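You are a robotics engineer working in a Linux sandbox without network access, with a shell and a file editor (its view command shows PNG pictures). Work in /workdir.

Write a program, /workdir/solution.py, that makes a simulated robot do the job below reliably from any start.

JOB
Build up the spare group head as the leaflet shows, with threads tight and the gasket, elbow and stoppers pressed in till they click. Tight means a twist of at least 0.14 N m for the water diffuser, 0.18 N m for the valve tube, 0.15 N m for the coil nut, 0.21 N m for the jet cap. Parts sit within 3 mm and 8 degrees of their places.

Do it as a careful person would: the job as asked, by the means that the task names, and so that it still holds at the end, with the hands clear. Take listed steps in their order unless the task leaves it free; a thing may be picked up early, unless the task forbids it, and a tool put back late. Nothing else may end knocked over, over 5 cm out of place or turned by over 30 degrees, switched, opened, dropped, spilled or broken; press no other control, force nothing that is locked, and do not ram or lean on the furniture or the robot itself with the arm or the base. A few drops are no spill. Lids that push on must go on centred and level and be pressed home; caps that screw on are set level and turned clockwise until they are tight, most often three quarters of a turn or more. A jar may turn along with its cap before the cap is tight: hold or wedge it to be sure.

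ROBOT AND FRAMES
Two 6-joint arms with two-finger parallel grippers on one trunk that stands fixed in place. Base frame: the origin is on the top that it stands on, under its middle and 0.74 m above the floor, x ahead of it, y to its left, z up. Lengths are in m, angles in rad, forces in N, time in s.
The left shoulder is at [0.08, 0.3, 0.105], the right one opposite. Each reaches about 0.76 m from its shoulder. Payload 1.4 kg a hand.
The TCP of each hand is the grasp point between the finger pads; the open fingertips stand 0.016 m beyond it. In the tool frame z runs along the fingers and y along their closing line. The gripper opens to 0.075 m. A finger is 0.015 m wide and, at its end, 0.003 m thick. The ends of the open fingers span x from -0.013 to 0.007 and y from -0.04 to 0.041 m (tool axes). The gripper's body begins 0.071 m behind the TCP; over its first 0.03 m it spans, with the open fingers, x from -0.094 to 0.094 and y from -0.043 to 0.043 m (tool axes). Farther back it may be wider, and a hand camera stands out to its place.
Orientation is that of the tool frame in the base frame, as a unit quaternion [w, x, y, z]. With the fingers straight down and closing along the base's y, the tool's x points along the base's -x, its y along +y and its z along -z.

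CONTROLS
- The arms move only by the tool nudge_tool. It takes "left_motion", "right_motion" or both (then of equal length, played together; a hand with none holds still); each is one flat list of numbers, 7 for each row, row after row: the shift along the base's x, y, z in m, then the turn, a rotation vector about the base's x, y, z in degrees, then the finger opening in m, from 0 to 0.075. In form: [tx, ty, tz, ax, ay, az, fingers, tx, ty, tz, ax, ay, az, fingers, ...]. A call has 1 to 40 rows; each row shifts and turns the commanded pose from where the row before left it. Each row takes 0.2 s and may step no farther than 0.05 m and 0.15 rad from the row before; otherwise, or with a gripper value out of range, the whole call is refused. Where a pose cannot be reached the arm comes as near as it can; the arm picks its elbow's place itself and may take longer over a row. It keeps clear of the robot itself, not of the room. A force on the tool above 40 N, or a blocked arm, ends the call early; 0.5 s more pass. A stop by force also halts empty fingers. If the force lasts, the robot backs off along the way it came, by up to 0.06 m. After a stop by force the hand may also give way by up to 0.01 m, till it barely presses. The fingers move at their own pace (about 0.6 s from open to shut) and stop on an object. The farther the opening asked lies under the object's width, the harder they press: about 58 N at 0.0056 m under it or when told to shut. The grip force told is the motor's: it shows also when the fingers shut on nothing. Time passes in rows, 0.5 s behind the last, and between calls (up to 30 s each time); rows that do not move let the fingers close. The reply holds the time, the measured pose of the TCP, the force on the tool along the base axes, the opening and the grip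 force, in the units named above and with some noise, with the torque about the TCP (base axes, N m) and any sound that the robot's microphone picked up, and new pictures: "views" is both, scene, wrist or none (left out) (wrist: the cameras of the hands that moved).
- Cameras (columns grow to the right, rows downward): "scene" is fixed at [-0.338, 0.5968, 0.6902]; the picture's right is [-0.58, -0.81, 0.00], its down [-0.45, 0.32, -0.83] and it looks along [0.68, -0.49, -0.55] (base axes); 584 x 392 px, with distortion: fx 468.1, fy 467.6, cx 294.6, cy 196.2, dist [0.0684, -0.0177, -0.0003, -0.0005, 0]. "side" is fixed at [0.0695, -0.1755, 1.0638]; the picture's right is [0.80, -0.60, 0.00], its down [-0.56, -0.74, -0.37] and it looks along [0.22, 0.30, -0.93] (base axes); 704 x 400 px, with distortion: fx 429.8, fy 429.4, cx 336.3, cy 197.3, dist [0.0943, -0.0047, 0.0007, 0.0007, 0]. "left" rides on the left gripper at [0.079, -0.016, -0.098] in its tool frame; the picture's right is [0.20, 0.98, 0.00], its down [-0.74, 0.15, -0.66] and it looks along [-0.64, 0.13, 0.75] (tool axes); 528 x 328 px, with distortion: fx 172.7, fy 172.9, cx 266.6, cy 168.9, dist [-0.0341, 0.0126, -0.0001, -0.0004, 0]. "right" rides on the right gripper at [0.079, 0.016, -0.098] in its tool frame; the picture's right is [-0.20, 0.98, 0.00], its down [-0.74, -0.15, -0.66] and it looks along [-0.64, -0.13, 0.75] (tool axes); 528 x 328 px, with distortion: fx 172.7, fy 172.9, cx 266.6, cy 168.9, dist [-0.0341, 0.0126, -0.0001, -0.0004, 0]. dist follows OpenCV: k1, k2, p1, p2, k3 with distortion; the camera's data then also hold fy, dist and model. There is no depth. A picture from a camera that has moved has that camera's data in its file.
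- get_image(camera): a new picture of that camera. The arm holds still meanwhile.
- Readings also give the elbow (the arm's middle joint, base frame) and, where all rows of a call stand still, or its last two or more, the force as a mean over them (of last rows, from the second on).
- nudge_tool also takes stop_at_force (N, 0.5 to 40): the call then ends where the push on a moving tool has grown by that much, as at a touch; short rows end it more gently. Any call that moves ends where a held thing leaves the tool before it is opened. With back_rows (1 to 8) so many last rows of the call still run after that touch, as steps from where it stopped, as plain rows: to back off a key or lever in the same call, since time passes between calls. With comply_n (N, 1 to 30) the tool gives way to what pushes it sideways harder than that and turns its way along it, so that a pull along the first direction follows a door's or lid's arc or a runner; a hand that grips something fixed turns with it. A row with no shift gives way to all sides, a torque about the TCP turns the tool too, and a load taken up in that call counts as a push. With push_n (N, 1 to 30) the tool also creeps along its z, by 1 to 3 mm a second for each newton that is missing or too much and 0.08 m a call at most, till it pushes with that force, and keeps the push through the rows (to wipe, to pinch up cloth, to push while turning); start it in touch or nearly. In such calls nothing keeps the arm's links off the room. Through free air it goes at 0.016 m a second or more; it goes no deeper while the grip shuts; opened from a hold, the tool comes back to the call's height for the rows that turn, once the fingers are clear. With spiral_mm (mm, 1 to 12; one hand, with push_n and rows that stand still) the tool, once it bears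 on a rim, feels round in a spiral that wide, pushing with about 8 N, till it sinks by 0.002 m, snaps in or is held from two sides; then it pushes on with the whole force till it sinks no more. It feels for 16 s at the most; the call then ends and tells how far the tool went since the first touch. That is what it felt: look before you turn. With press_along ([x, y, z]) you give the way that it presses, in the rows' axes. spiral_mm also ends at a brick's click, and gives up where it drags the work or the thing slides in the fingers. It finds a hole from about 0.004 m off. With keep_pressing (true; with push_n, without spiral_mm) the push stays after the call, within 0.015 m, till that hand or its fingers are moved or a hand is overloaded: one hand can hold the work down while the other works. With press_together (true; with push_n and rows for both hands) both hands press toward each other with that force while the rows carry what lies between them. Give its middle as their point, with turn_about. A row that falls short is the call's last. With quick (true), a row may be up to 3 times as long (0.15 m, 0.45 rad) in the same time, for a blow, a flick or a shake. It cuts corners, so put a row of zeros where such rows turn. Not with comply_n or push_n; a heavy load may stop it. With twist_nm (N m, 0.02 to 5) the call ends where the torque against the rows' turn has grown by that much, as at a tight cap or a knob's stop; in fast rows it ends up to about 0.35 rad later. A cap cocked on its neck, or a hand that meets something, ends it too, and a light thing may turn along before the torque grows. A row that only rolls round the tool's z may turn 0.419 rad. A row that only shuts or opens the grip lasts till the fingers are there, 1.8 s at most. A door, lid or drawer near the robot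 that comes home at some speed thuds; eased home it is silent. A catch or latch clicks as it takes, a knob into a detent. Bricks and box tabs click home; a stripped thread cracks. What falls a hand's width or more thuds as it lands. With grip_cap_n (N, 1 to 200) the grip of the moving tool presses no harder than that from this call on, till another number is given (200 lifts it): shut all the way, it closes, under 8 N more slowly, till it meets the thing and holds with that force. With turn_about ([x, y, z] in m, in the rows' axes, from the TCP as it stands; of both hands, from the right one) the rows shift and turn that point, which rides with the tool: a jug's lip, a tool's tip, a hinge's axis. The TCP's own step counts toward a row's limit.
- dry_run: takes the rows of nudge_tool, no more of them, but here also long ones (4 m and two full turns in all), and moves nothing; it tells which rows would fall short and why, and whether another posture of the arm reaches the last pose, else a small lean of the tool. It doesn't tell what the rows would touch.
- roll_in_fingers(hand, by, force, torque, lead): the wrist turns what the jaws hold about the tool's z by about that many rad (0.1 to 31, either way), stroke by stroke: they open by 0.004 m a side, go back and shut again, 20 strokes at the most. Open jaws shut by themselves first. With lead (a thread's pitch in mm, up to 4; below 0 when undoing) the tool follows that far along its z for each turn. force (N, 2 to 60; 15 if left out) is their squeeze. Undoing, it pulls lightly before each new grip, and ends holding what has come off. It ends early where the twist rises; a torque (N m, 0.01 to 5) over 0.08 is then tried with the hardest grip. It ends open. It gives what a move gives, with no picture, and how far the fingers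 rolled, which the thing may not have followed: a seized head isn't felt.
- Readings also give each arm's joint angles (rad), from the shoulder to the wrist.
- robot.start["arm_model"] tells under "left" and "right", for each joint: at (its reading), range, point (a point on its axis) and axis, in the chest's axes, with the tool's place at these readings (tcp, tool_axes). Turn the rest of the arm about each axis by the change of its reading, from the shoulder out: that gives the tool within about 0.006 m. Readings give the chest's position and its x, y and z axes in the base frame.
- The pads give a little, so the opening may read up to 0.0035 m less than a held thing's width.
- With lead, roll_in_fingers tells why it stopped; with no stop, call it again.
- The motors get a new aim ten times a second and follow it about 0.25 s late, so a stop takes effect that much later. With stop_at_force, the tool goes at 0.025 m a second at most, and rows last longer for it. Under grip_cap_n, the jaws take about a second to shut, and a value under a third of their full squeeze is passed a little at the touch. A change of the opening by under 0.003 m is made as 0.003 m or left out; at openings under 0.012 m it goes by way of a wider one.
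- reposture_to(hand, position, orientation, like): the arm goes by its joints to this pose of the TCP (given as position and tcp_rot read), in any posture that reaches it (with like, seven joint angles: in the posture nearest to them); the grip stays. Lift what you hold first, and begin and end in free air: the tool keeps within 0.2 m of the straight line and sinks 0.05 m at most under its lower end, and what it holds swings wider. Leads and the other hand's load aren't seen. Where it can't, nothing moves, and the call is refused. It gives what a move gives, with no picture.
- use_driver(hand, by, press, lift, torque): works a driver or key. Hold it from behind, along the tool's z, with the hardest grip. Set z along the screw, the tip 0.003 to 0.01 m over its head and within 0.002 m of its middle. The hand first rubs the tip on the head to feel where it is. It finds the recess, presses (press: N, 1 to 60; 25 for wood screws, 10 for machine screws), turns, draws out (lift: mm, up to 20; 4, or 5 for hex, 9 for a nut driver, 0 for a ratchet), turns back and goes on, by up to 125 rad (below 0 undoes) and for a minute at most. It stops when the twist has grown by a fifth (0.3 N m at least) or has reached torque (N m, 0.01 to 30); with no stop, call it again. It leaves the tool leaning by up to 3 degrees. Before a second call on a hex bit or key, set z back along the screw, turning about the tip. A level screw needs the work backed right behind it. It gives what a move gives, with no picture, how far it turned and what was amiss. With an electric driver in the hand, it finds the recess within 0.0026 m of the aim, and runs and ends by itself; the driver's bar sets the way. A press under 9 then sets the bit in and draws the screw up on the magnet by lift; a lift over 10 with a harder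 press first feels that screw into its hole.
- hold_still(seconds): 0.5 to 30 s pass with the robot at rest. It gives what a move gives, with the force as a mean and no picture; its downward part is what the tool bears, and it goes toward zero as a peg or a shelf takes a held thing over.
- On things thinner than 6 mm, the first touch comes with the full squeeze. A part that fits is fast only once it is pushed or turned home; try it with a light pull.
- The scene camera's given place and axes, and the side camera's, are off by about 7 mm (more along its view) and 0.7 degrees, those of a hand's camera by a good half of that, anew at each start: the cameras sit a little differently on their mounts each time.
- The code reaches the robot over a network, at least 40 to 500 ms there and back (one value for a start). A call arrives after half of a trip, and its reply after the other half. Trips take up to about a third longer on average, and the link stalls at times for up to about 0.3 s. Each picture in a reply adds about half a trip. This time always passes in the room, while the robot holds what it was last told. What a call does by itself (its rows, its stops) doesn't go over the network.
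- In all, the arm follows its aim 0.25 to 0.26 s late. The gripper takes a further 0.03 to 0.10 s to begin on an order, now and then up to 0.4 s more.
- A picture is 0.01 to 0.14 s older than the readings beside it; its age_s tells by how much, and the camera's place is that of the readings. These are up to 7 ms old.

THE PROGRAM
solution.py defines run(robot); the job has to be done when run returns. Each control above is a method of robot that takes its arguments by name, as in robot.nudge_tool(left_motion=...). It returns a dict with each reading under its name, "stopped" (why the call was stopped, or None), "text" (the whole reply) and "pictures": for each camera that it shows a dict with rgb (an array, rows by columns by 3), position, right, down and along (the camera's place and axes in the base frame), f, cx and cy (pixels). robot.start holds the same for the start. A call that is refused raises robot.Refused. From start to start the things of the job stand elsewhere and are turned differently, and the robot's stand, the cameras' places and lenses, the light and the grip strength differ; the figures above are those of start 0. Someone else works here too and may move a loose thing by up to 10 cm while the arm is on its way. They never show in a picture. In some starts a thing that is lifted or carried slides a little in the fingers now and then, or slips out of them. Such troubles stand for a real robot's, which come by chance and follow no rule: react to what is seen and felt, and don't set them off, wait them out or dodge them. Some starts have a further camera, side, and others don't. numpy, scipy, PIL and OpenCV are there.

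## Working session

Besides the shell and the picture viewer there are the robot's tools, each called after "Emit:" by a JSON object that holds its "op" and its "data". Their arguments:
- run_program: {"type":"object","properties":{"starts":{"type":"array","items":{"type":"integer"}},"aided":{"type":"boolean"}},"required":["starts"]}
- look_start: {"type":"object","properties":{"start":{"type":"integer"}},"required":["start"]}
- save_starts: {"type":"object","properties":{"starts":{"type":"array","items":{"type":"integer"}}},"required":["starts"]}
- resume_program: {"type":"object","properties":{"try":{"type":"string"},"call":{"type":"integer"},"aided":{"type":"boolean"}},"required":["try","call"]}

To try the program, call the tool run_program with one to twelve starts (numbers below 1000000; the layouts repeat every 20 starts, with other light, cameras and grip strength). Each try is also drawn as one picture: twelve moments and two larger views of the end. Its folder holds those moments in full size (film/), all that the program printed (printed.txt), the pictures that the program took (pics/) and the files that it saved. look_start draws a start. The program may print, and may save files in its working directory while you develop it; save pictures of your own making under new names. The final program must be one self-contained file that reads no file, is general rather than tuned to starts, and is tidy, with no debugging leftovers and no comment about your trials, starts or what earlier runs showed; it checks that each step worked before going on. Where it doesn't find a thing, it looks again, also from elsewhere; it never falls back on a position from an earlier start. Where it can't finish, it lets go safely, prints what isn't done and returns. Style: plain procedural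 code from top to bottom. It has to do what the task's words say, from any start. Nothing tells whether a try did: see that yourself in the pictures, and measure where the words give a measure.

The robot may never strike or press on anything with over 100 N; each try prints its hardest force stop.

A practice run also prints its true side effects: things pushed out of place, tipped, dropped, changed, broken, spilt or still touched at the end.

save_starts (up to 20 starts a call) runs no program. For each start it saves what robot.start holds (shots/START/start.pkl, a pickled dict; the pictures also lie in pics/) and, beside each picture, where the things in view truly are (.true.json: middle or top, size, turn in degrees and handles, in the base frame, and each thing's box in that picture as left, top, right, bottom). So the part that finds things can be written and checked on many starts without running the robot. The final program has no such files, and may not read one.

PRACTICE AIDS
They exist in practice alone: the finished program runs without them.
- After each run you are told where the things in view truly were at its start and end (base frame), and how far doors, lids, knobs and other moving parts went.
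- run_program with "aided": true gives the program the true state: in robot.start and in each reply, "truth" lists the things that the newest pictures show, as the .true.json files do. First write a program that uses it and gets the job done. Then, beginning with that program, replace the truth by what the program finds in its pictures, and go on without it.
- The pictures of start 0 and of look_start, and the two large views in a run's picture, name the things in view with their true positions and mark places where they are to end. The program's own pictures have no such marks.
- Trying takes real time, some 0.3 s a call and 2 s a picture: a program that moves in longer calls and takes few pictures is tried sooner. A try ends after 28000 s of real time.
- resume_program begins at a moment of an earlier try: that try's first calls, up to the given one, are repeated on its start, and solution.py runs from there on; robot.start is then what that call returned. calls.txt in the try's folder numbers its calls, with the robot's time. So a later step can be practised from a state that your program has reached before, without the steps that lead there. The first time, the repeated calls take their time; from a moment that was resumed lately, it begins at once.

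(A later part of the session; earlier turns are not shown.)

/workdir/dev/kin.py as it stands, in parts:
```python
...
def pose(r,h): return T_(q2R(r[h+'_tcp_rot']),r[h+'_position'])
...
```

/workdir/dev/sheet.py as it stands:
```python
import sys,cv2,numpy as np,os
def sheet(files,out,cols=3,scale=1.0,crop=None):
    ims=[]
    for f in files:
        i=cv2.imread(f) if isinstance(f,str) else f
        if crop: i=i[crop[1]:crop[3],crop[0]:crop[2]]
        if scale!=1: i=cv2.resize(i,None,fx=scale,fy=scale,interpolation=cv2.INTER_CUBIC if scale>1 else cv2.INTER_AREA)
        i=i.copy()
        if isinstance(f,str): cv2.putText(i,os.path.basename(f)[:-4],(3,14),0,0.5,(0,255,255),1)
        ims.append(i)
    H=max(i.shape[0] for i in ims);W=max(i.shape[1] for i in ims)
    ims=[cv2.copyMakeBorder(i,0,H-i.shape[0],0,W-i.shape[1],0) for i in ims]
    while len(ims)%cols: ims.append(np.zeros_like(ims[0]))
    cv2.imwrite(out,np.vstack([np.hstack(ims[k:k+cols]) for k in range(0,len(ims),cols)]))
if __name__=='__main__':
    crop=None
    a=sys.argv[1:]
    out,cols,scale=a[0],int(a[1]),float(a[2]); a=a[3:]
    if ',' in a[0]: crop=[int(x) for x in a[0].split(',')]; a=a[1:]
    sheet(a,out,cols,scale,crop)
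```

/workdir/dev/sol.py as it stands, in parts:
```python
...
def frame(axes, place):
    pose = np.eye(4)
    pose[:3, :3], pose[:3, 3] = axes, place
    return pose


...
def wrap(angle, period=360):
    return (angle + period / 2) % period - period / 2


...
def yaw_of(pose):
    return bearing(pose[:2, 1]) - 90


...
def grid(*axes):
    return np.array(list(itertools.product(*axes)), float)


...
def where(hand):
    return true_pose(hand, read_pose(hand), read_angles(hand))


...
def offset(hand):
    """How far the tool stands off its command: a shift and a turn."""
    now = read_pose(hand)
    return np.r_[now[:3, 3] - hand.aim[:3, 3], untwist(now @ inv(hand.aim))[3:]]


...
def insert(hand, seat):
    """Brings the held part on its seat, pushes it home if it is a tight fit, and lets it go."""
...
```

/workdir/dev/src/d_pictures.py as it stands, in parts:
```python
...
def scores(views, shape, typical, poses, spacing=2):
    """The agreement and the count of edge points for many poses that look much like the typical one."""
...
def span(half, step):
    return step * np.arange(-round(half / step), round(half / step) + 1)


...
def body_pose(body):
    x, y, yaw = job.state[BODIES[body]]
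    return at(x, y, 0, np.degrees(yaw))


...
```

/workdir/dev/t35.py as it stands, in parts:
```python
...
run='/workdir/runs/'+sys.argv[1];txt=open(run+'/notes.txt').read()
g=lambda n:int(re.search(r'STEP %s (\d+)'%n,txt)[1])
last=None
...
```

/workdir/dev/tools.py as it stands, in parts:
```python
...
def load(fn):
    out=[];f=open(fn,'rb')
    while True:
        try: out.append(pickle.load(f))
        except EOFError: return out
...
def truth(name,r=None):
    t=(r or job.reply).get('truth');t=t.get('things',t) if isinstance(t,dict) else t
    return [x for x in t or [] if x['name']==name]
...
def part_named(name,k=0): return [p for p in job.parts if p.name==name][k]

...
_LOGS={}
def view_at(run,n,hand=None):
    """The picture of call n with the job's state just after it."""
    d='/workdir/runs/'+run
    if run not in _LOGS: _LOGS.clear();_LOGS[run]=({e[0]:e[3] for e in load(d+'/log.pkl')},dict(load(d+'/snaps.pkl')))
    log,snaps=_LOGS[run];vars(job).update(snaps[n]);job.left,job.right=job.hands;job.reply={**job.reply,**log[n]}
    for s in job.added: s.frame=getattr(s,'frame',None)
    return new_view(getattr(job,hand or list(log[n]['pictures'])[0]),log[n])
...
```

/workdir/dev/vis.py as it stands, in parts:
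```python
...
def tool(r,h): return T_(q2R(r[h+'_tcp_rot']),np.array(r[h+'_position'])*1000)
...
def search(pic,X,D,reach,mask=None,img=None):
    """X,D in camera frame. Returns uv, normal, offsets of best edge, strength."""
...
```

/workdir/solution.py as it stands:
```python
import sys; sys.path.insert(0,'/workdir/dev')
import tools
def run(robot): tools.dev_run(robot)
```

```bash
cd /workdir; cat dev/tools.py | head -220; cat dev/build.py; ls runs | tail -20
```

```text
import sys,os,pickle,json,glob,copy
sys.path.insert(0,'/workdir/dev')
import build
for _f in sorted(glob.glob('/workdir/dev/src/*.py')): exec(compile(open(_f).read(),_f,'exec'),globals())
from sheet import sheet
np.set_printoptions(precision=2,suppress=True,linewidth=170)
def load(fn):
    out=[];f=open(fn,'rb')
    while True:
        try: out.append(pickle.load(f))
        except EOFError: return out
def offline(start):
    start_job(SimpleNamespace(start=start));del job.robot;job.left,job.right=job.hands
def view_of(r,h):
    job.reply={**job.reply,**r};return new_view(getattr(job,h),r)
def draw(view,items,scale=3,crop=None,rot=True,label=''):
    im=np.clip(view.image[...,::-1],0,255).astype('u1');x0=y0=0
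    if crop is not None:
        x0,y0,x1,y1=[int(v) for v in crop];x0,y0=int(np.clip(x0,-300,528)),int(np.clip(y0,-300,328));x1,y1=x0+int(crop[2]-crop[0]),y0+int(crop[3]-crop[1])
        im=cv2.copyMakeBorder(im,400,400,400,400,0)[y0+400:y1+400,x0+400:x1+400]
    im=cv2.resize(im,None,fx=scale,fy=scale,interpolation=cv2.INTER_CUBIC)
    for k,it in enumerate(items):
        if isinstance(it,tuple):
            uv=project(view,moved(it[1],outline(view,it[0],it[1],2.5)[:,:3]));uv=uv[nearest(view.free,uv)]
        else: uv=it
        for u in uv:
            if np.abs(u).max()<2500: cv2.circle(im,tuple((((u-[x0,y0]+.5)*scale-.5)*16).astype(int)),12,[(255,0,255),(0,0,255),(0,255,255),(255,255,0)][k%4],-1,cv2.LINE_AA,4)
    if rot: im=cv2.rotate(im,cv2.ROTATE_180)
    if label: cv2.putText(im,label,(2,12),0,.45,(0,255,255),1)
    return im
def around(view,items,point,half=30,size=240,label=''):
    u=project(view,np.array(point,float));return draw(view,items,size/(2*half),(u[0]-half,u[1]-half,u[0]+half,u[1]+half),label=label)
class Logged:
    """Passes calls to the robot and keeps them in log.pkl."""
    def __init__(s,robot,first=0): s.r=robot;s.n=first;s.Refused=robot.Refused;s.start=robot.start;s.put('start',{},robot.start)
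    def put(s,name,kw,r):
        r={**r,'pictures':{k:v for k,v in r.get('pictures',{}).items() if name!='start' or k in('left','right')}}
        with open('log.pkl','ab') as f: pickle.dump((s.n,name,kw,r),f)
    def __getattr__(s,name):
        def call(**kw):
            snap(s.n);r=getattr(s.r,name)(**kw);s.n+=1;s.put(name,kw,r)
            t=extra_text(r);job.truths=(getattr(job,'truths',[])+[r['truth']])[-1:] if r.get('truth') else getattr(job,'truths',[])
            if t: note(f'  #{s.n} {name}:',t)
            return r
        return call
def extra_text(r): return ' | '.join(l for l in r['text'].split('\n') if not l.startswith(('clock','left_','right_','chest','left joints','right joints','truth','stops so far')))
def note(*a):
    if not hasattr(job,'robot'): return print(*a)
    with open('notes.txt','a') as f: print(*a,file=f)
def checkpoint(name):
    d={k:v for k,v in vars(job).items() if k not in('robot','views')};d['reply']={k:v for k,v in job.reply.items() if k!='pictures'}
    pickle.dump((job.robot.n,d),open(f'cp_{name}.pkl','wb'));note('CHECKPOINT',name,'call',job.robot.n)
def restore(robot,path):
    n,d=pickle.load(open('/workdir/runs/'+path,'rb'));vars(job).update(d);job.robot=Logged(robot,n);job.reply={**job.reply,**robot.start}
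def truth(name,r=None):
    t=(r or job.reply).get('truth');t=t.get('things',t) if isinstance(t,dict) else t
    return [x for x in t or [] if x['name']==name]
def show(hand,tag=''):
    W=where(hand);e=untwist(read_pose(hand)@inv(hand.aim))[3:]
    note(f'#{job.robot.n}',tag,hand.name[0],W[:3,3].round(1),'lag',(read_pose(hand)[:3,3]-hand.aim[:3,3]).round(1),np.degrees(e).round(1),'F',force(hand),'M',job.reply[hand.name+'_wrist_torque'],'w',round(opening(hand),1),job.reply[hand.name+'_grasp_force'])
def save(im,name): cv2.imwrite(name+'.png',im)
DBG=[]
def DEBUG(view,part,found,tag):
    t=truth(part.name);P=found.pose;c=moved(P,[0,0,max(s.high for s in SHAPES[part.name])/2])
    if t: t=min(t,key=lambda t:norm(1000*np.array(t['centre'])-c))
    note(f'  {tag} m{found.match:.2f} n{found.count:.0f}',*(['err',(c-1000*np.array(t['centre'])).round(1),'yaw %.0f tilt %.1f/%d'%(wrap(yaw_of(P)-t['yaw']),tilt_of(P),t['tilt'])] if t else []))
    half=max(s.radius for s in SHAPES[part.name])*1.5+18
    DBG.append(around(view,[(SHAPES[part.name],P)],c,half,260,f'{job.robot.n} {tag} {found.match:.2f}'))
def true_local(name,r=None):
    if not truth(name,r): return ''
    H=truth('spare group head',r) or [job.true_head];job.true_head=H=H[0];H=at(1000*H['centre'][0],1000*H['centre'][1],0,H['yaw'])
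    return ' '.join('<%.1f %.1f z%d-%d y%d t%d>'%(*moved(inv(H),1000*np.array(t['centre']))[:2],*np.round(1000*np.array(t['foot_top_z'])),round(wrap(t['yaw']-yaw_of(H))),t['tilt']) for t in truth(name,r))
def true_parts(things):
    out=[]
    for t in things:
        if t['name'] in SHAPES:
            P=at(1000*t['centre'][0],1000*t['centre'][1],1000*t['foot_top_z'][0],t['yaw'])
            P=P@at(y={'solenoid coil':5,'drain elbow':-6.5}.get(t['name'],0));out.append(SimpleNamespace(name=t['name'],pose=P))
    return out
def part_named(name,k=0): return [p for p in job.parts if p.name==name][k]

def snap(n):
    d={k:v for k,v in vars(job).items() if k not in('robot','views','heights','ground','bare','truths')};d['reply']={k:v for k,v in job.reply.items() if k!='pictures'}
    with open('snaps.pkl','ab') as f: pickle.dump((n,d),f)
    if hasattr(job,'bare') and not os.path.exists('ground.pkl'): pickle.dump((job.ground,job.bare),open('ground.pkl','wb'))
def survey_log(k):
    """Start, views and true things of a logged survey."""
    log=load((glob.glob('/workdir/runs/03[12]_start%d/log.pkl'%k))[0]);start=log[0][3];offline(start);views=[];T={}
    for n,nm,kw,r in log:
        job.reply={**job.reply,**r}
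        for h in('left','right'):
            if h in r['pictures']: views.append(new_view(getattr(job,h),r))
        t=r.get('truth') or [];t=t.get('things',t) if isinstance(t,dict) else t
        for x in t: T[x['name'],tuple(np.round(x['centre'],2))]=x
    return views,list(T.values())
def VERBOSE(*a): pass
def true_head(T):
    H=[t for t in T if t['name']=='spare group head'][0];return at(1000*H['centre'][0],1000*H['centre'][1],0,H['yaw'])
def calibrated(k):
    views,T=survey_log(k);job.state,job.doubt,job.left.tint,job.right.tint=pickle.load(open(f'/tmp/cal/{k}.pkl','rb'))
    for v in views: aim_view(v)
    return views,T
def local_truth(views,T):
    """True parts, moved into the estimated world by a shift per tray that fits best."""
    parts=true_parts(T);G=body_pose('head')@inv(true_head(T))
    for side in(1,-1):
        own=[p for p in parts if side*(p.pose[1,3]-body_pose('head')[1,3])>0];sh=grid(span(20,1.5),span(20,1.5));tot=0
        for p in own:
            p.pose=G@p.pose
            if p.name in('water diffuser','valve seal','blue gasket','coil nut','coil washer','copper ring'):
                tot=tot+scores(best_views(views,p.pose[:3,3]),SHAPES[p.name],p.pose,[at(*s)@p.pose for s in sh],4)[0]
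        for p in own: p.pose=at(*sh[tot.argmax()])@p.pose
    return parts

def FOUND(part,found):
    if hasattr(job,'robot'): note('  found',part.name,middle_of(part).round(),'tilt %.0f merit %.2f'%(tilt_of(part.pose),found.merit))
def OBSERVED(view,body,found,change,chi):
    note('   obs',body,'m%.2f n%d'%(found.match,found.count),np.r_[change[:3],np.degrees(change[3:])].round(1),'chi %.0f'%chi)
import time,traceback
def STEP(p): job.current=p;note('STEP',p.name,job.robot.n,'clock',job.reply['clock'],time.strftime('%H:%M:%S'))
def DONE(p): note('DONE',p.name,true_local(p.name));flush(8,p.name)
def flush(cols=8,name='end'):
    snap(job.robot.n)
    if DBG: sheet(DBG,'dbg_%03d_%s.png'%(job.robot.n,name.replace(' ','_')),min(cols,len(DBG)))
    DBG.clear()
def my_start(): return int(os.getcwd().split('start')[-1])
def dev_run(robot):
    try: run(Logged(robot))
    except Exception: note('FAILED',traceback.format_exc()[-1200:]);raise
    finally: flush();note('END',job.robot.n,job.reply['clock'],[p.name for p in job.parts])
def resume(robot,run,n):
    """State just before call n+1 of that run (e.g. '034_start3')."""
    run='/workdir/runs/'+run;d=dict(load(run+'/snaps.pkl'))[n];vars(job).update(d)
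    job.ground,job.bare=pickle.load(open(run+'/ground.pkl','rb'));job.left,job.right=job.hands
    for p in job.parts: p.how=min([h for h in LEAFLET if h.name==p.name],key=lambda h:abs(h.seat[1,3]-p.how.seat[1,3]))
    for p in job.parts: p.askew=getattr(p,'askew',False);p.misses=getattr(p,'misses',0)
    for s in job.added: s.frame=getattr(s,'frame',None)
    for h in job.hands: h.balked=getattr(h,"balked",[]);h.limits[2]=ELBOW_RANGE
    for h in job.hands: h.aim,h.width=vars(h).pop('last_aim',h.aim),vars(h).pop('last_width',h.width)
    if robot: job.robot=Logged(robot,n);job.reply={**job.reply,**robot.start}
def dev_resume(robot,run,n,count=99):
    resume(robot,run,n)
    try:
        for p in list(job.parts)[:count]: STEP(p);fit_part(p);DONE(p)
        finish()
    except Exception: note('FAILED',traceback.format_exc()[-1200:])
    finally: flush();note('END',job.robot.n,job.reply['clock'],[p.name for p in job.parts])
_LOGS={}
def view_at(run,n,hand=None):
    """The picture of call n with the job's state just after it."""
    d='/workdir/runs/'+run
    if run not in _LOGS: _LOGS.clear();_LOGS[run]=({e[0]:e[3] for e in load(d+'/log.pkl')},dict(load(d+'/snaps.pkl')))
    log,snaps=_LOGS[run];vars(job).update(snaps[n]);job.left,job.right=job.hands;job.reply={**job.reply,**log[n]}
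    for s in job.added: s.frame=getattr(s,'frame',None)
    return new_view(getattr(job,hand or list(log[n]['pictures'])[0]),log[n])
def surveyed(k):
    """The survey's views and job state of layout k, as t29 left them."""
    views,T=survey_log(k);d=pickle.load(open(f'/tmp/cal/j{k}.pkl','rb'));hands=job.hands
    for h,g in zip(hands,d['hands']): h.tint=g.tint
    for key in('state','doubt','ground','bare'): setattr(job,key,d[key])
    for p,q in zip(job.parts,d['parts']): p.pose=q.pose
    for v in views: aim_view(v)
    return prepare(views),T
def run_survey(run):
    """The survey's prepared views of that run, with the job's state just after the survey."""
    log=load('/workdir/runs/'+run+'/log.pkl');n=int([l for l in open('/workdir/runs/'+run+'/notes.txt') if l.startswith('STEP')][0].split()[3])
    resume(None,run,n);views=[];T={}
    for k,nm,kw,r in log[:n+1]:
        job.reply={**job.reply,**r};views+=[new_view(getattr(job,h),r) for h in('left','right') if h in r['pictures']]
        t=r.get('truth') or [];t=t.get('things',t) if isinstance(t,dict) else t
        for x in t: T[x['name'],tuple(np.round(x['centre'],2))]=x
    return prepare(views),list(T.values())
def strip(rows,fn='/tmp/z.png',size=240): cv2.imwrite(fn,np.vstack([np.hstack([cv2.resize(i,(size,size)) for i in r]+[np.zeros((size,size,3),'u1')]*(max(map(len,rows))-len(r))) for r in rows]))
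import glob,os,sys,re
d=os.path.dirname(os.path.abspath(__file__))
def source(): return ''.join(open(f).read() for f in sorted(glob.glob(d+'/src/*.py')))
def final():
    s=''.join(l for l in source().splitlines(True) if not l.rstrip().endswith('#dev'))
    s=re.sub(r'\n+(# -{20,})',r'\n\n\n\1',s)
    return s.rstrip('\n')+'\n'
if __name__=='__main__':
    s=final();compile(s,'solution.py','exec');open(sys.argv[1] if len(sys.argv)>1 else d+'/sol.py','w').write(s);print(s.count('\n'),'lines')
046_start43
047_start0
048_start41
049_start36
049_start37
049_start39
049_start42
049_start43
049_start45
049_start49
050_start39
051_start37
052_start44
052_start47
052_start56
052_start57
052_start59
052_start60
052_start62
052_start63
```

```bash
cd /workdir/runs; for d in 049_* 050_* 051_* 052_*; do echo "== $d"; grep -E "^DONE (solenoid|drain)" $d/notes.txt; grep -E "tighten" $d/notes.txt | tail -1 | sed 's/.*\]//' ; done; awk "/STEP drain/{f=1;print;next} /^STEP/{f=0} f" 052_start44/notes.txt | grep -vE "  low [0-9]|^   obs|^    end"
```

```text
== 049_start36
DONE solenoid coil <8.7 -4.6 z61-97 y6 t0>
DONE drain elbow <8.1 7.6 z110-131 y-1 t0>
 <8.6 0.4 z98-108 y148 t0> <8.1 -3.8 z61-97 y-5 t0><8.6 0.4 z51-120 y121 t0>
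== 049_start37
 <-72.0 0.0 z44-56 y-151 t0> 
== 049_start39
DONE solenoid coil <8.4 -5.9 z61-97 y7 t0>
DONE drain elbow <9.0 6.6 z110-131 y0 t0>
 <8.9 -0.1 z98-108 y110 t0> <8.4 -5.9 z61-97 y-2 t0><8.9 -0.1 z51-120 y107 t0>
== 049_start42
DONE solenoid coil <8.6 -4.9 z61-97 y4 t0>
 <8.2 0.1 z51-120 y-151 t0> 
== 049_start43
DONE solenoid coil <7.8 -4.9 z61-97 y5 t0>
DONE drain elbow <8.4 6.7 z110-131 y1 t0>
 <8.2 0.4 z98-108 y132 t0> <6.8 -5.2 z61-97 y-2 t0><8.2 0.4 z51-120 y85 t0>
== 049_start45
DONE solenoid coil <8.0 -5.1 z61-97 y5 t0>
DONE drain elbow <7.8 6.3 z110-131 y2 t0>
 <7.3 0.2 z98-108 y-77 t0> <7.0 -4.8 z61-97 y-3 t0><7.3 0.2 z51-120 y-96 t0>
== 049_start49
DONE solenoid coil <7.8 -4.6 z61-97 y5 t0>
DONE drain elbow <8.2 6.2 z110-131 y-1 t0>
 <7.6 -0.1 z98-108 y-103 t0> <6.9 -4.2 z61-97 y-4 t0><7.6 -0.1 z51-120 y140 t0>
== 050_start39
 <64.1 0.0 z50-76 y-46 t0> 
== 051_start37
== 052_start44
DONE solenoid coil <9.1 -4.7 z61-97 y5 t0>
DONE drain elbow <9.2 6.7 z110-131 y-7 t0>
 <8.2 -0.3 z98-108 y-102 t0> <7.8 -5.4 z61-97 y-7 t0><8.2 -0.3 z51-120 y140 t0>
== 052_start47
 <-71.7 -0.0 z44-56 y-10 t0> 
== 052_start56
DONE solenoid coil <7.4 -4.3 z61-97 y5 t0>
DONE drain elbow <7.1 7.1 z110-131 y3 t0>
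 <7.8 -0.1 z98-108 y153 t0> <7.4 -4.3 z61-97 y-3 t0><7.8 -0.1 z51-120 y129 t0>
== 052_start57
DONE solenoid coil <9.0 -5.0 z61-97 y4 t0>
DONE drain elbow <8.0 7.0 z110-131 y2 t0>
 <8.0 0.0 z98-108 y-63 t0> <8.0 -5.0 z61-97 y-7 t0><8.0 0.0 z51-120 y-101 t0>
== 052_start59
DONE solenoid coil <8.1 -5.7 z61-97 y4 t0>
DONE drain elbow <7.5 6.9 z110-131 y0 t0>
 <8.1 0.2 z98-108 y122 t0> <7.2 -6.2 z61-97 y-4 t0><8.1 0.2 z51-120 y131 t0>
== 052_start60
DONE solenoid coil <7.8 -5.4 z61-97 y6 t0>
DONE drain elbow <8.2 7.0 z110-131 y1 t0>
 <8.2 -0.3 z98-108 y72 t0> <6.6 -6.1 z61-97 y-4 t0><8.2 -0.3 z51-120 y-49 t0>
== 052_start62
DONE solenoid coil <8.8 -5.9 z61-97 y6 t0>
DONE drain elbow <7.7 6.2 z110-131 y1 t0>
 <8.5 -0.8 z98-108 y-149 t0> <7.6 -5.2 z61-97 y-3 t0><8.5 -0.8 z51-120 y-163 t0>
== 052_start63
DONE solenoid coil <7.8 -4.9 z61-97 y5 t0>
DONE drain elbow <7.4 6.5 z110-131 y1 t0>
 <8.2 0.4 z98-108 y128 t0> <6.8 -5.2 z61-97 y-4 t0><8.2 0.4 z51-120 y99 t0>
STEP drain elbow 687 clock 1226.1 23:41:20
 plan 687 right cost 9.8 lean 20 direct
  pick m0.28 n89 err [-2.6 -8.3 -0.1] yaw -3 tilt 0.0/0
  gripped 698 15.8 55.6 [0.6 0.1 0.2]
  low m0.39 n60 err [-3.2 -9.3  0.1] yaw 0 tilt 0.2/0
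  held [0.5 0. ]:0.36 m0.33 n60 err [-2.4 -9.5  0. ] yaw -1 tilt 0.1/1
  held [0.5 0. ]:0.36 m0.34 n62 err [ 10.8 -10.5   1.8] yaw -1 tilt 0.1/1
  held [0.5 0. ]:0.30 m0.28 n62 err [ 12.7 -12.    1.6] yaw -2 tilt 0.6/0
  over 703 <8.7 4.8 z123-144 y-7 t0>
  held up 708 [0.4 0.8 1. ] lag 8.1 <8.9 5.8 z111-133 y-7 t1>
  push 709 [-0.6  0.5  1. ] [0.8 0.8 4.4] <8.9 5.8 z111-132 y-7 t1>
  push 710 [0.6 0.1 0.3] [-0.9 -2.1  2.5] <9.2 6.7 z111-132 y-7 t1>
  push 711 [-0.4  0.7  0.3] [0.1 0.7 7.6] <9.2 6.7 z111-132 y-7 t1>
  push 712 [-0.2  0.7 -0.1] [-1.4 -1.1  7.7] <9.2 6.7 z111-132 y-7 t1>
  push 713 [ 0.2  0.7 -0.4] [ 0.  -0.5 10.8] <9.2 6.7 z111-133 y-7 t1>
  push 714 [ 0.2  0.5 -0.6] [-2.1 -2.7 11.3] <9.2 6.7 z111-133 y-7 t2>
  push 715 [-0.5  0.8 -1.1] [-1.8 -2.4 13.2] <9.2 6.7 z110-133 y-7 t2>
  push 716 [ 0.1  0.3 -1.4] [-0.9 -1.8 16.2] <9.2 6.7 z110-133 y-7 t3>
  push 717 [-1.4  0.8 -2. ] [-1.7 -3.7 14.4] <9.2 6.7 z110-133 y-7 t3>
  #718 nudge_tool: heard: snap
  push 718 [-0.2 -0.6 -3. ] [-2.6 -4.1 15.2] <8.9 5.8 z110-132 y-7 t3>
  open 720 8.0 <9.2 6.7 z110-131 y-7 t0>
DONE drain elbow <9.2 6.7 z110-131 y-7 t0>
```

```bash
cd /workdir/runs; for d in 052_start44 052_start62 052_start59 052_start60; do echo "== $d"; awk "/STEP coil nut/{f=1;print;next} /^STEP/{f=0} f" $d/notes.txt | grep -E "stroke|tighten" | cut -c1-220; done
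```

```text
== 052_start44
  stroke 624 left 0 230 [ 0.7 -1.5 18.6] 23.7 [-0.27, -0.07, -0.02] <8.2 -0.3 z106-116 y51 t0> <9.1 -4.7 z61-97 y5 t0>
  stroke 629 left 227 230 [-0.3 -2.  17.3] 23.6 [0.04, 0.08, 0.03] <8.2 -0.3 z106-115 y-176 t0> <9.1 -4.7 z61-97 y5 t0>
  stroke 636 left 454 230 [ 0.8 -1.3 18.1] 23.6 [0.09, 0.07, 0.06] <8.2 -0.3 z105-114 y-44 t0> <9.1 -4.7 z61-97 y5 t0>
  stroke 643 left 681 230 [ 0.3 -1.7 16.6] 23.2 [0.08, 0.07, 0.03] <8.2 -0.3 z104-113 y87 t0> <9.1 -4.7 z61-97 y5 t0>
  stroke 650 left 908 230 [ 0.6 -1.6 18.4] 22.2 [-0.12, -0.05, 0.03] <8.2 -0.3 z103-112 y-147 t0> <9.1 -4.7 z61-97 y5 t0>
  stroke 655 left 1136 230 [ 0.6 -1.1 18.2] 22.1 [0.04, 0.06, 0.04] <8.2 -0.3 z102-111 y-13 t0> <9.1 -4.7 z61-97 y5 t0>
  stroke 660 left 1363 230 [-0.6 -1.8 17.8] 22.1 [-0.26, -0.15, 0.05] <8.2 -0.3 z101-110 y121 t0> <9.1 -4.7 z61-97 y5 t0>
  stroke 665 left 1590 230 [ 1.  -1.1 18.5] 22.1 [-0.18, -0.02, 0.02] <8.2 -0.3 z100-109 y-103 t0> <9.1 -4.7 z61-97 y4 t0>
  stroke 670 left 1817 230 [-0.  -2.1 18.2] 22.1 [0.01, 0.22, 0.06] <8.2 -0.3 z99-108 y32 t0> <9.1 -4.7 z61-97 y4 t0>
  stroke 676 left 2044 230 [ 0.9 -0.8 18.5] 22.1 [0.01, -0.02, -0.04] <8.2 -0.3 z98-108 y-88 t0> <8.8 -5.6 z61-97 y-1 t0>
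  tighten [0.   0.11 0.12 0.14 0.16 0.19 0.16 0.3  0.27 0.32] <8.2 -0.3 z98-108 y-102 t0> <7.8 -5.4 z61-97 y-7 t0><8.2 -0.3 z51-120 y140 t0>
== 052_start62
  stroke 619 left 0 230 [ 2.   0.4 19. ] 22.2 [-0.05, 0.0, 0.04] <8.5 -0.8 z107-116 y11 t0> <8.8 -5.9 z61-97 y7 t0>
  stroke 625 left 227 230 [ 2.   0.5 18.6] 22.2 [-0.12, -0.06, 0.03] <8.5 -0.8 z106-115 y146 t0> <8.8 -5.9 z61-97 y7 t0>
  stroke 630 left 454 230 [ 1.8  0.5 18.4] 22.2 [0.04, 0.01, 0.05] <8.5 -0.8 z105-114 y-79 t0> <8.8 -5.9 z61-97 y7 t0>
  stroke 634 left 681 230 [ 1.8  0.1 19. ] 22.2 [-0.06, -0.01, 0.05] <8.5 -0.8 z104-113 y56 t0> <8.8 -5.9 z61-97 y7 t0>
  stroke 640 left 908 230 [ 2.7  0.6 18.8] 21.9 [-0.2, 0.01, 0.01] <8.5 -0.8 z103-112 y-169 t0> <8.8 -5.9 z61-97 y7 t0>
  stroke 644 left 1135 230 [ 1.7  0.5 17.7] 22.2 [-0.21, -0.17, 0.04] <8.5 -0.8 z102-111 y-34 t0> <8.8 -5.9 z61-97 y7 t0>
  stroke 649 left 1362 230 [ 1.2 -0.2 17.7] 22.2 [-0.3, -0.14, 0.02] <8.5 -0.8 z101-110 y102 t0> <8.8 -5.9 z61-97 y7 t0>
  stroke 654 left 1589 230 [ 2.7  0.9 18.1] 22.2 [0.04, 0.05, 0.03] <8.5 -0.8 z100-110 y-124 t0> <8.8 -5.9 z61-97 y7 t0>
  stroke 661 left 1816 230 [ 1.3 -0.  19.6] 22.2 [0.22, 0.13, 0.02] <8.5 -0.8 z99-109 y11 t0> <8.8 -5.9 z61-97 y7 t0>
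  stroke 665 left 2044 230 [ 0.2  3.3 19.5] 21.9 [-0.01, 0.13, 0.02] <8.5 -0.8 z98-108 y-133 t0> <7.9 -6.2 z61-97 y4 t0>
  tighten [0.   0.12 0.11 0.11 0.12 0.16 0.2  0.22 0.26 0.24 0.3 ] <8.5 -0.8 z98-108 y-149 t0> <7.6 -5.2 z61-97 y-3 t0><8.5 -0.8 z51-120 y-163 t0>
== 052_start59
  stroke 608 left 0 235 [ 0.7 -0.2 18.3] 23.8 [-0.24, 0.02, 0.04] <8.1 0.2 z106-116 y-93 t0> <8.1 -5.7 z61-97 y4 t0>
  stroke 613 left 232 235 [-0.6 -0.8 17. ] 23.1 [-0.13, -0.02, 0.04] <8.1 0.2 z106-115 y34 t0> <8.1 -5.7 z61-97 y4 t0>
  stroke 619 left 463 235 [-0.3 -0.9 18.2] 22.1 [-0.12, 0.09, 0.01] <8.1 0.2 z105-114 y159 t0> <8.1 -5.7 z61-97 y4 t0>
  stroke 624 left 694 235 [-1.2 -0.8 18.1] 22.1 [-0.04, 0.07, 0.08] <8.1 0.2 z104-113 y-67 t0> <8.1 -5.7 z61-97 y4 t0>
  stroke 631 left 926 235 [ 0.2 -0.7 18.3] 22.1 [-0.04, 0.18, 0.02] <8.1 0.2 z103-112 y68 t0> <8.1 -5.7 z61-97 y4 t0>
  stroke 636 left 1157 235 [ 0. -0. 18.] 22.1 [-0.18, -0.04, 0.01] <8.1 0.2 z102-111 y-157 t0> <8.1 -5.7 z61-97 y4 t0>
  stroke 640 left 1389 235 [-0.8 -0.7 18.9] 22.1 [-0.11, 0.01, 0.04] <8.1 0.2 z101-110 y-22 t0> <8.1 -5.7 z61-97 y4 t0>
  stroke 647 left 1621 235 [ 0.4 -0.3 18.5] 22.1 [-0.16, 0.0, 0.03] <8.1 0.2 z100-109 y113 t0> <8.1 -5.7 z61-97 y4 t0>
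  stroke 652 left 1852 235 [-0.8 -0.9 18.3] 22.1 [-0.22, -0.03, 0.03] <8.1 0.2 z99-108 y-112 t0> <8.1 -5.7 z61-97 y4 t0>
  stroke 659 left 2083 235 [-0.5  0.2 18.3] 22.1 [-0.07, 0.1, -0.07] <8.1 0.2 z98-108 y137 t0> <8.1 -5.7 z61-97 y2 t0>
  tighten [0.   0.05 0.11 0.13 0.14 0.2  0.17 0.22 0.23 0.28 0.28] <8.1 0.2 z98-108 y122 t0> <7.2 -6.2 z61-97 y-4 t0><8.1 0.2 z51-120 y131 t0>
== 052_start60
  stroke 585 left 0 230 [ 0.3 -1.2 19.3] 23.8 [-0.23, 0.03, 0.01] <8.2 -0.3 z106-116 y-139 t0> <7.5 -6.3 z61-97 y6 t0>
  stroke 590 left 228 230 [ 0.4 -0.8 18.8] 23.4 [-0.17, -0.11, 0.06] <8.2 -0.3 z106-115 y-6 t0> <7.5 -6.3 z61-97 y6 t0>
  stroke 595 left 455 230 [-0.5 -1.2 18. ] 23.0 [-0.12, -0.06, 0.07] <8.2 -0.3 z105-114 y125 t0> <7.5 -6.3 z61-97 y6 t0>
  stroke 601 left 682 230 [-0.1 -1.4 18.5] 22.7 [-0.06, 0.03, 0.04] <8.2 -0.3 z104-113 y-104 t0> <7.5 -6.3 z61-97 y5 t0>
  stroke 606 left 910 230 [ 0.2 -1.  19.3] 22.0 [0.04, 0.11, -0.01] <8.2 -0.3 z103-112 y25 t0> <7.5 -6.3 z61-97 y5 t0>
  stroke 611 left 1137 230 [-0.8 -1.3 18. ] 22.0 [0.1, 0.11, 0.01] <8.2 -0.3 z102-111 y159 t0> <7.5 -6.3 z61-97 y5 t0>
  stroke 615 left 1364 230 [-0.3 -1.2 18.3] 22.0 [0.11, 0.1, 0.03] <8.2 -0.3 z101-110 y-66 t0> <7.5 -6.3 z61-97 y5 t0>
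  stroke 619 left 1592 230 [-0.  -1.2 18.4] 22.0 [-0.37, -0.1, -0.02] <8.2 -0.3 z100-109 y70 t0> <7.5 -6.3 z61-97 y5 t0>
  stroke 623 left 1819 230 [-1.6 -1.9 18.3] 22.0 [-0.01, 0.16, 0.01] <8.2 -0.3 z99-108 y-156 t0> <7.5 -6.3 z61-97 y5 t0>
  stroke 629 left 2046 230 [-0.6 -0.  20.1] 22.0 [-0.08, 0.04, -0.04] <8.2 -0.3 z98-108 y86 t0> <7.5 -6.3 z61-97 y2 t0>
  tighten [0.   0.08 0.11 0.11 0.16 0.18 0.18 0.25 0.27 0.26] <8.2 -0.3 z98-108 y72 t0> <6.6 -6.1 z61-97 y-4 t0><8.2 -0.3 z51-120 y-49 t0>
```

```bash
cd /workdir; awk "/STEP drain/{f=1;print;next} /^STEP/{f=0} f" runs/052_start44/notes.txt | head -24; cat > /tmp/a.py <<'E'
import sys; sys.path.insert(0,'/workdir/dev')
from tools import *
import tools
run='052_start44'
log={e[0]:e for e in load('/workdir/runs/'+run+'/log.pkl')}
snaps=dict(load('/workdir/runs/'+run+'/snaps.pkl'))
for n in range(696,712):
    vars(job).update(snaps[n]);job.left,job.right=job.hands;job.reply={**job.reply,**log[n][3]}
    h=job.right
    t=truth('spare group head');e=truth('drain elbow')
    W=where(h)
    print(n,log[n][1],list(log[n][3]['pictures']),'head est %.1f true %s'%(yaw_of(body_pose('head')),t and t[0]['yaw']),'tool %.1f'%yaw_of(W),'part est', h.held and round(yaw_of(W@h.held.grip),1),'true',e and e[0]['yaw'], np.degrees(offset(h)[3:]).round(1))
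E
python /tmp/a.py
```

```text
STEP drain elbow 687 clock 1226.1 23:41:20
 plan 687 right cost 9.8 lean 20 direct
   obs right tray m0.76 n151 [-0.3 -1.9 -0.6  0.1  0.4 -0.1] chi 3
  pick m0.28 n89 err [-2.6 -8.3 -0.1] yaw -3 tilt 0.0/0
  gripped 698 15.8 55.6 [0.6 0.1 0.2]
  low m0.39 n60 err [-3.2 -9.3  0.1] yaw 0 tilt 0.2/0
  held [0.5 0. ]:0.36 m0.33 n60 err [-2.4 -9.5  0. ] yaw -1 tilt 0.1/1
  held [0.5 0. ]:0.36 m0.34 n62 err [ 10.8 -10.5   1.8] yaw -1 tilt 0.1/1
   obs head m0.52 n573 [-0.6  2.5  0.6  1.   0.2  0.9] chi 9
  held [0.5 0. ]:0.30 m0.28 n62 err [ 12.7 -12.    1.6] yaw -2 tilt 0.6/0
   obs head m0.52 n605 [0.3 0.3 0.5 0.8 0.  0.2] chi 6
  over 703 <8.7 4.8 z123-144 y-7 t0>
  low 704 [ 0.6  0.1 12.6] lag 0.6 [-0.1  0.   0.5] <8.7 4.8 z119-141 y-7 t0>
  low 705 [ 0.1  1.3 10.3] lag 2.3 [-0.3  0.6  0.3] <8.9 5.8 z117-138 y-7 t0>
  low 706 [0.3 1.4 5.8] lag 1.9 [0.  1.1 0.4] <8.9 5.8 z112-134 y-7 t0>
  low 707 [0.3 1.  4.3] lag 4.4 [0.2 0.7 2.3] <8.9 5.8 z111-133 y-7 t1>
  low 708 [0.4 0.8 4. ] lag 8.1 [-0.1  0.3  1.6] <8.9 5.8 z111-133 y-7 t1>
  held up 708 [0.4 0.8 1. ] lag 8.1 <8.9 5.8 z111-133 y-7 t1>
  push 709 [-0.6  0.5  1. ] [0.8 0.8 4.4] <8.9 5.8 z111-132 y-7 t1>
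  push 710 [0.6 0.1 0.3] [-0.9 -2.1  2.5] <9.2 6.7 z111-132 y-7 t1>
  push 711 [-0.4  0.7  0.3] [0.1 0.7 7.6] <9.2 6.7 z111-132 y-7 t1>
  push 712 [-0.2  0.7 -0.1] [-1.4 -1.1  7.7] <9.2 6.7 z111-132 y-7 t1>
  push 713 [ 0.2  0.7 -0.4] [ 0.  -0.5 10.8] <9.2 6.7 z111-133 y-7 t1>
  push 714 [ 0.2  0.5 -0.6] [-2.1 -2.7 11.3] <9.2 6.7 z111-133 y-7 t2>
696 nudge_tool [] head est 14.0 true 16.0 tool -6.8 part est None true -90.0 [-0.4  0.2  0.3]
697 nudge_tool [] head est 14.0 true 16.0 tool -6.5 part est None true -90.0 [-0.6  0.2  0.5]
698 nudge_tool ['right'] head est 14.0 true 16.0 tool -6.5 part est -90.7 true -91.0 [-0.6  0.2  0.5]
699 nudge_tool ['right'] head est 14.0 true 16.0 tool -6.4 part est -91.6 true -90.0 [-0.6  0.5  0.4]
700 nudge_tool [] head est 14.0 true 16.0 tool -260.9 part est 13.8 true 15.0 [-0.2 -0.5  0.2]
701 nudge_tool ['right'] head est 14.1 true 16.0 tool -260.8 part est 12.9 true 15.0 [-0.2 -0.5  0.3]
702 nudge_tool ['right'] head est 14.2 true 16.0 tool -259.0 part est 22.7 true 17.0 [-0.5 -0.5  0.5]
703 nudge_tool [] head est 14.2 true 16.0 tool -267.3 part est 14.4 true 9.0 [-0.5 -0.3  0.6]
704 nudge_tool [] head est 14.2 true 16.0 tool -267.5 part est 14.2 true 9.0 [-0.6 -0.1  0.6]
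705 nudge_tool [] head est 14.2 true 16.0 tool -267.3 part est 14.5 true 9.0 [-0.3 -0.1  0.8]
706 nudge_tool [] head est 14.2 true 16.0 tool -267.8 part est 13.9 true 9.0 [-0.1 -0.2  0.4]
707 nudge_tool [] head est 14.2 true 16.0 tool -267.5 part est 14.3 true 9.0 [ 0.6 -0.6  0.4]
708 nudge_tool [] head est 14.2 true 16.0 tool -267.4 part est 14.3 true 9.0 [ 1.3 -0.9  0.5]
709 nudge_tool [] head est 14.2 true 16.0 tool -267.3 part est 14.5 true 9.0 [ 1.9 -1.3  0.7]
710 nudge_tool [] head est 14.2 true 16.0 tool -267.5 part est 14.3 true 9.0 [ 2.2 -1.5  0.6]
711 nudge_tool [] head est 14.2 true 16.0 tool -267.4 part est 14.3 true 9.0 [ 2.8 -1.9  0.6]
```

```bash
cd /workdir; ls runs/052_start44/dbg* | tail -3; cat > /tmp/a.py <<'E'
import sys; sys.path.insert(0,'/workdir/dev')
from tools import *
import tools,re
for run in sys.argv[1:]:
    txt=open('/workdir/runs/'+run+'/notes.txt').read()
    m=re.search(r'STEP drain elbow (\d+)',txt)
    if not m: continue
    a=int(m.group(1));b=int(re.search(r'  over (\d+)',txt[m.end():]).group(1))
    snaps=dict(load('/workdir/runs/'+run+'/snaps.pkl'))
    print(run);last=None
    for n in range(a,b+1):
        p=[p for p in snaps[n]['parts'] if p.name=='drain elbow'][0]
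        if p.votes is not None and (last is None or (p.votes!=last).any()):
            last=p.votes;print(' ',n,' '.join('%3.0f'%v for v in p.votes-p.votes.max()))
E
python /tmp/a.py 052_start44 052_start56 052_start57 052_start59 052_start60 052_start62 052_start63
```

```text
runs/052_start44/dbg_720_drain_elbow.png
runs/052_start44/dbg_748_red_stopper.png
runs/052_start44/dbg_783_red_stopper.png
052_start44
  690  -9 -10 -10 -11 -11 -12 -13 -12  -9  -5  -3  -1   0  -0  -1  -2  -2  -2  -2  -3  -3  -4  -6  -7  -8
  698 -22 -22 -19 -17 -16 -11  -6  -3  -2  -1  -0  -0   0  -1  -3  -4  -6  -8  -9 -12 -12 -18 -20 -19 -21
  699 -30 -27 -28 -28 -27 -27 -20 -12  -6  -4  -2  -0   0  -2  -5  -8 -10 -12 -14 -15 -19 -19 -25 -28 -28
  701 -26 -31 -29 -31 -32 -33 -32 -24 -13  -6  -1  -0   0  -1  -2  -5  -6  -5  -5  -5  -5  -9 -11 -20 -24
  702 -26 -17 -10  -8  -6  -6  -7 -10  -9  -6  -3  -1   0  -4  -9 -19 -25 -37 -42 -41 -44 -45 -47 -47 -38
052_start56
  865 -25 -24 -23 -22 -21 -20 -19 -16 -12  -9  -5  -2   0  -0  -1  -2  -3  -6 -10 -14 -17 -20 -22 -24 -26
  871 -49 -46 -42 -38 -34 -28 -21 -14  -9  -5  -1  -1   0  -1  -4  -7 -11 -18 -25 -31 -36 -43 -49 -53 -51
  872 -77 -73 -64 -58 -52 -45 -38 -29 -20 -13  -7  -3   0  -1  -0  -3  -6 -12 -18 -26 -36 -45 -54 -63 -71
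  874 -83 -80 -70 -64 -57 -49 -41 -30 -19 -11  -6  -2   0  -2  -3  -7 -11 -18 -25 -35 -46 -57 -69 -80 -90
  875 -96 -94 -85 -77 -70 -61 -51 -38 -25 -15  -8  -3   0  -2  -4  -8 -13 -24 -35 -48 -60 -71 -87 -99 -112
052_start57
  967 -19 -18 -17 -16 -14 -13 -10  -8  -5  -3  -1  -0   0  -0  -0  -1  -3  -5  -8 -11 -13 -15 -16 -18 -19
  973 -28 -28 -32 -31 -30 -27 -23 -20 -15 -10  -5  -2   0  -0  -2  -3  -6 -10 -14 -19 -23 -27 -29 -30 -31
  974 -52 -52 -54 -52 -49 -43 -37 -31 -23 -14  -6  -3   0  -2  -6 -11 -17 -22 -29 -35 -40 -45 -48 -49 -51
  976 -64 -65 -66 -63 -60 -54 -49 -45 -36 -25 -12  -5   0  -4  -9 -19 -28 -33 -39 -45 -49 -51 -53 -53 -56
  977 -78 -78 -78 -74 -72 -65 -61 -58 -50 -37 -19  -7   0  -5 -12 -26 -38 -43 -49 -55 -58 -58 -58 -59 -63
052_start59
  673 -14 -14 -14 -13 -11  -9  -8  -7  -5  -3  -1  -0   0  -0  -2  -3  -5  -7  -9 -12 -15 -18 -19 -19 -18
  681 -31 -18 -19 -20 -19 -19 -16 -15 -12  -9  -5  -2   0  -1  -1  -3  -5  -9 -14 -19 -22 -28 -31 -33 -33
  682 -23 -25 -27 -28 -28 -24 -22 -18 -14  -8  -3  -0   0  -0  -4  -8 -15 -21 -29 -33 -40 -44 -48 -47 -37
  684 -47 -27 -29 -30 -31 -30 -25 -22 -17 -13  -7  -3   0  -1  -1  -7 -12 -22 -29 -37 -43 -51 -55 -60 -58
  685 -52 -32 -34 -35 -35 -32 -27 -22 -17 -12  -7  -2   0  -2  -3 -10 -17 -28 -37 -46 -52 -62 -66 -71 -69
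052_start60
  642 -18 -19 -17 -18 -18 -16 -15 -11  -8  -5  -2  -0   0  -1  -2  -2  -2  -3  -3  -4  -5  -8 -11 -13 -16
  650  -9  -9  -6  -4  -2  -2  -2  -1  -2  -2  -3  -2   0  -0  -2  -4  -8 -11 -14 -18  -9 -10  -8  -9 -10
  651 -21 -20 -17 -13  -8  -4  -2  -1  -1  -1  -2  -0   0  -2  -6 -10 -17 -23 -30 -33 -23 -24 -21 -21 -22
  653 -36 -33 -35 -38 -29 -28 -23 -18 -14  -8  -4  -1   0  -0  -4  -5  -8 -11 -14 -19 -27 -34 -41 -46 -34
  654 -43 -39 -41 -45 -35 -35 -29 -25 -22 -14  -8  -1   0  -1  -6  -9 -14 -19 -21 -26 -34 -42 -51 -56 -43
052_start62
  680 -13 -12 -12 -13 -15 -16 -15 -15 -11  -8  -4  -2   0  -2  -3  -4  -5  -5  -6  -6  -7  -7  -7  -9 -11
  686 -19 -20 -21 -23 -25 -26 -25 -23 -18 -12  -7  -3   0  -1  -2  -3  -5  -7  -8  -7  -7  -8  -8 -11 -13
  687 -27 -29 -29 -31 -33 -35 -36 -34 -26 -17 -11  -5   0  -0  -2  -4  -7 -10 -13 -12 -12 -14 -13 -15 -19
  688 -34 -32 -32 -33 -36 -37 -36 -29 -18 -11  -5  -0   0  -2  -3  -7 -10 -14 -14 -13 -12  -9 -10 -13 -33
  700 -17 -16 -15 -14 -14 -14 -13 -11  -9  -6  -3  -1   0  -1  -2  -4  -5  -8 -11 -14 -17 -20 -20 -19 -18
  708 -33 -33 -33 -34 -31 -25 -19 -14  -9  -3  -0  -1   0  -4  -7 -11 -16 -21 -26 -32 -36 -40 -44 -35 -34
  709 -43 -44 -43 -43 -38 -31 -24 -16 -10  -4  -0  -1   0  -6 -11 -18 -24 -30 -38 -46 -53 -59 -64 -55 -54
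  711 -67 -68 -67 -66 -60 -49 -40 -29 -20 -10  -4  -3   0  -5  -9 -17 -25 -34 -46 -58 -69 -80 -90 -84 -81
  712 -88 -91 -91 -87 -77 -65 -54 -42 -32 -19 -11  -7   0  -6 -11 -19 -30 -42 -58 -72 -86 -105 -120 -117 -112
052_start63
  712 -19 -20 -21 -21 -21 -20 -19 -16 -12  -8  -4  -1   0  -2  -5  -8 -12 -15 -17 -18 -20 -21 -21 -21 -21
  718 -20 -21 -23 -23 -24 -23 -22 -18 -14  -9  -3  -1   0  -1  -3  -7  -9 -13 -15 -18 -20 -21 -21 -20 -20
  719 -25 -27 -29 -28 -28 -28 -27 -21 -16 -11  -4  -1   0  -1  -3  -8 -11 -15 -18 -22 -24 -25 -25 -24 -23
  721 -33 -34 -36 -36 -37 -39 -38 -31 -24 -15  -5  -1   0  -1  -5 -11 -15 -19 -23 -27 -30 -31 -33 -32 -31
  722 -41 -41 -44 -45 -46 -50 -49 -41 -32 -20  -7  -3   0  -2  -7 -14 -19 -23 -27 -32 -36 -37 -40 -39 -38
```

```bash
cd /workdir; cat > dev/t62.py <<'E'
import sys; sys.path.insert(0,'/workdir/dev')
from tools import *
import tools,re
from multiprocessing import Pool
def one(run):
    txt=open('/workdir/runs/'+run+'/notes.txt').read();out=[]
    for name in ('drain elbow','solenoid coil'):
        m=re.search(r'STEP %s (\d+)'%name,txt)
        if not m: continue
        o=re.search(r'  over (\d+) <\S+ \S+ \S+ y(-?\d+)',txt[m.end():])
        if not o: continue
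        b=int(o.group(1));g=int(re.findall(r'gripped (\d+)',txt[m.end():m.end()+o.start()])[-1])
        try: view_at(run,g)
        except Exception as e: continue
        log,snaps=tools._LOGS[run]
        vars(job).update(snaps[b]);job.reply={**job.reply,**log[b]}
        h=[h for h in job.hands if h.held is not None][0];grip=h.held.grip;hn=h.name
        est=wrap(yaw_of(where(h)@grip)-yaw_of(body_pose('head')));err=est-int(o.group(2))
        pics=[n for n in range(int(m.group(1)),b+1) if hn in log[n]['pictures']];first=max(n for n in pics if n<g);curves=[]
        P0=view_at(run,g).tool@grip
        for n in [n for n in pics if n>=first]:
            v=view_at(run,n,hn);p=part_named(name)
            if n<g: P=frame(P0[:3,:3],p.pose[:3,3])
            else: P=v.tool@grip
            shifts=[at(*s) for s in grid(span(1,.5),span(1,.5))];c=[]
            for yaw in span(16,1):
                T=P@at(yaw=yaw-err);t,k=scores([v],SHAPES[name],T,T@shifts,1);c.append((t-k/10).max())
            curves.append(c)
        out.append((name,run,err,np.array(curves)))
    return out
if __name__=='__main__':
    runs=[os.path.basename(d) for d in sorted(glob.glob('/workdir/runs/04[3-9]_*')+glob.glob('/workdir/runs/05*'))]
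    with Pool(4) as p: res=sum(p.map(one,runs,1),[])
    pickle.dump(res,open('/tmp/yawc.pkl','wb'))
    for name,run,err,c in sorted(res,key=lambda r:r[:2]): print(name,run,'err %.1f'%err,'each',c.argmax(1)-16,'peak',c.max(1).round(),'cum',c.cumsum(0).argmax(1)-16)
E
nproc; time python dev/t62.py
```

```text
2multiprocessing.pool.RemoteTraceback: 
"""
Traceback (most recent call last):
  File "/workdir/dev/t62.py", line 6, in one
    txt=open('/workdir/runs/'+run+'/notes.txt').read();out=[]
        ~~~~^^^^^^^^^^^^^^^^^^^^^^^^^^^^^^^^^^^
FileNotFoundError: [Errno 2] No such file or directory: '/workdir/runs/047_start0/notes.txt'
"""

The above exception was the direct cause of the following exception:

Traceback (most recent call last):
  File "/workdir/dev/t62.py", line 33, in <module>
    with Pool(4) as p: res=sum(p.map(one,runs,1),[])
                               ~~~~~^^^^^^^^^^^^
FileNotFoundError: [Errno 2] No such file or directory: '/workdir/runs/047_start0/notes.txt'

real	0m17.687s
user	0m30.434s
sys	0m3.186s
```

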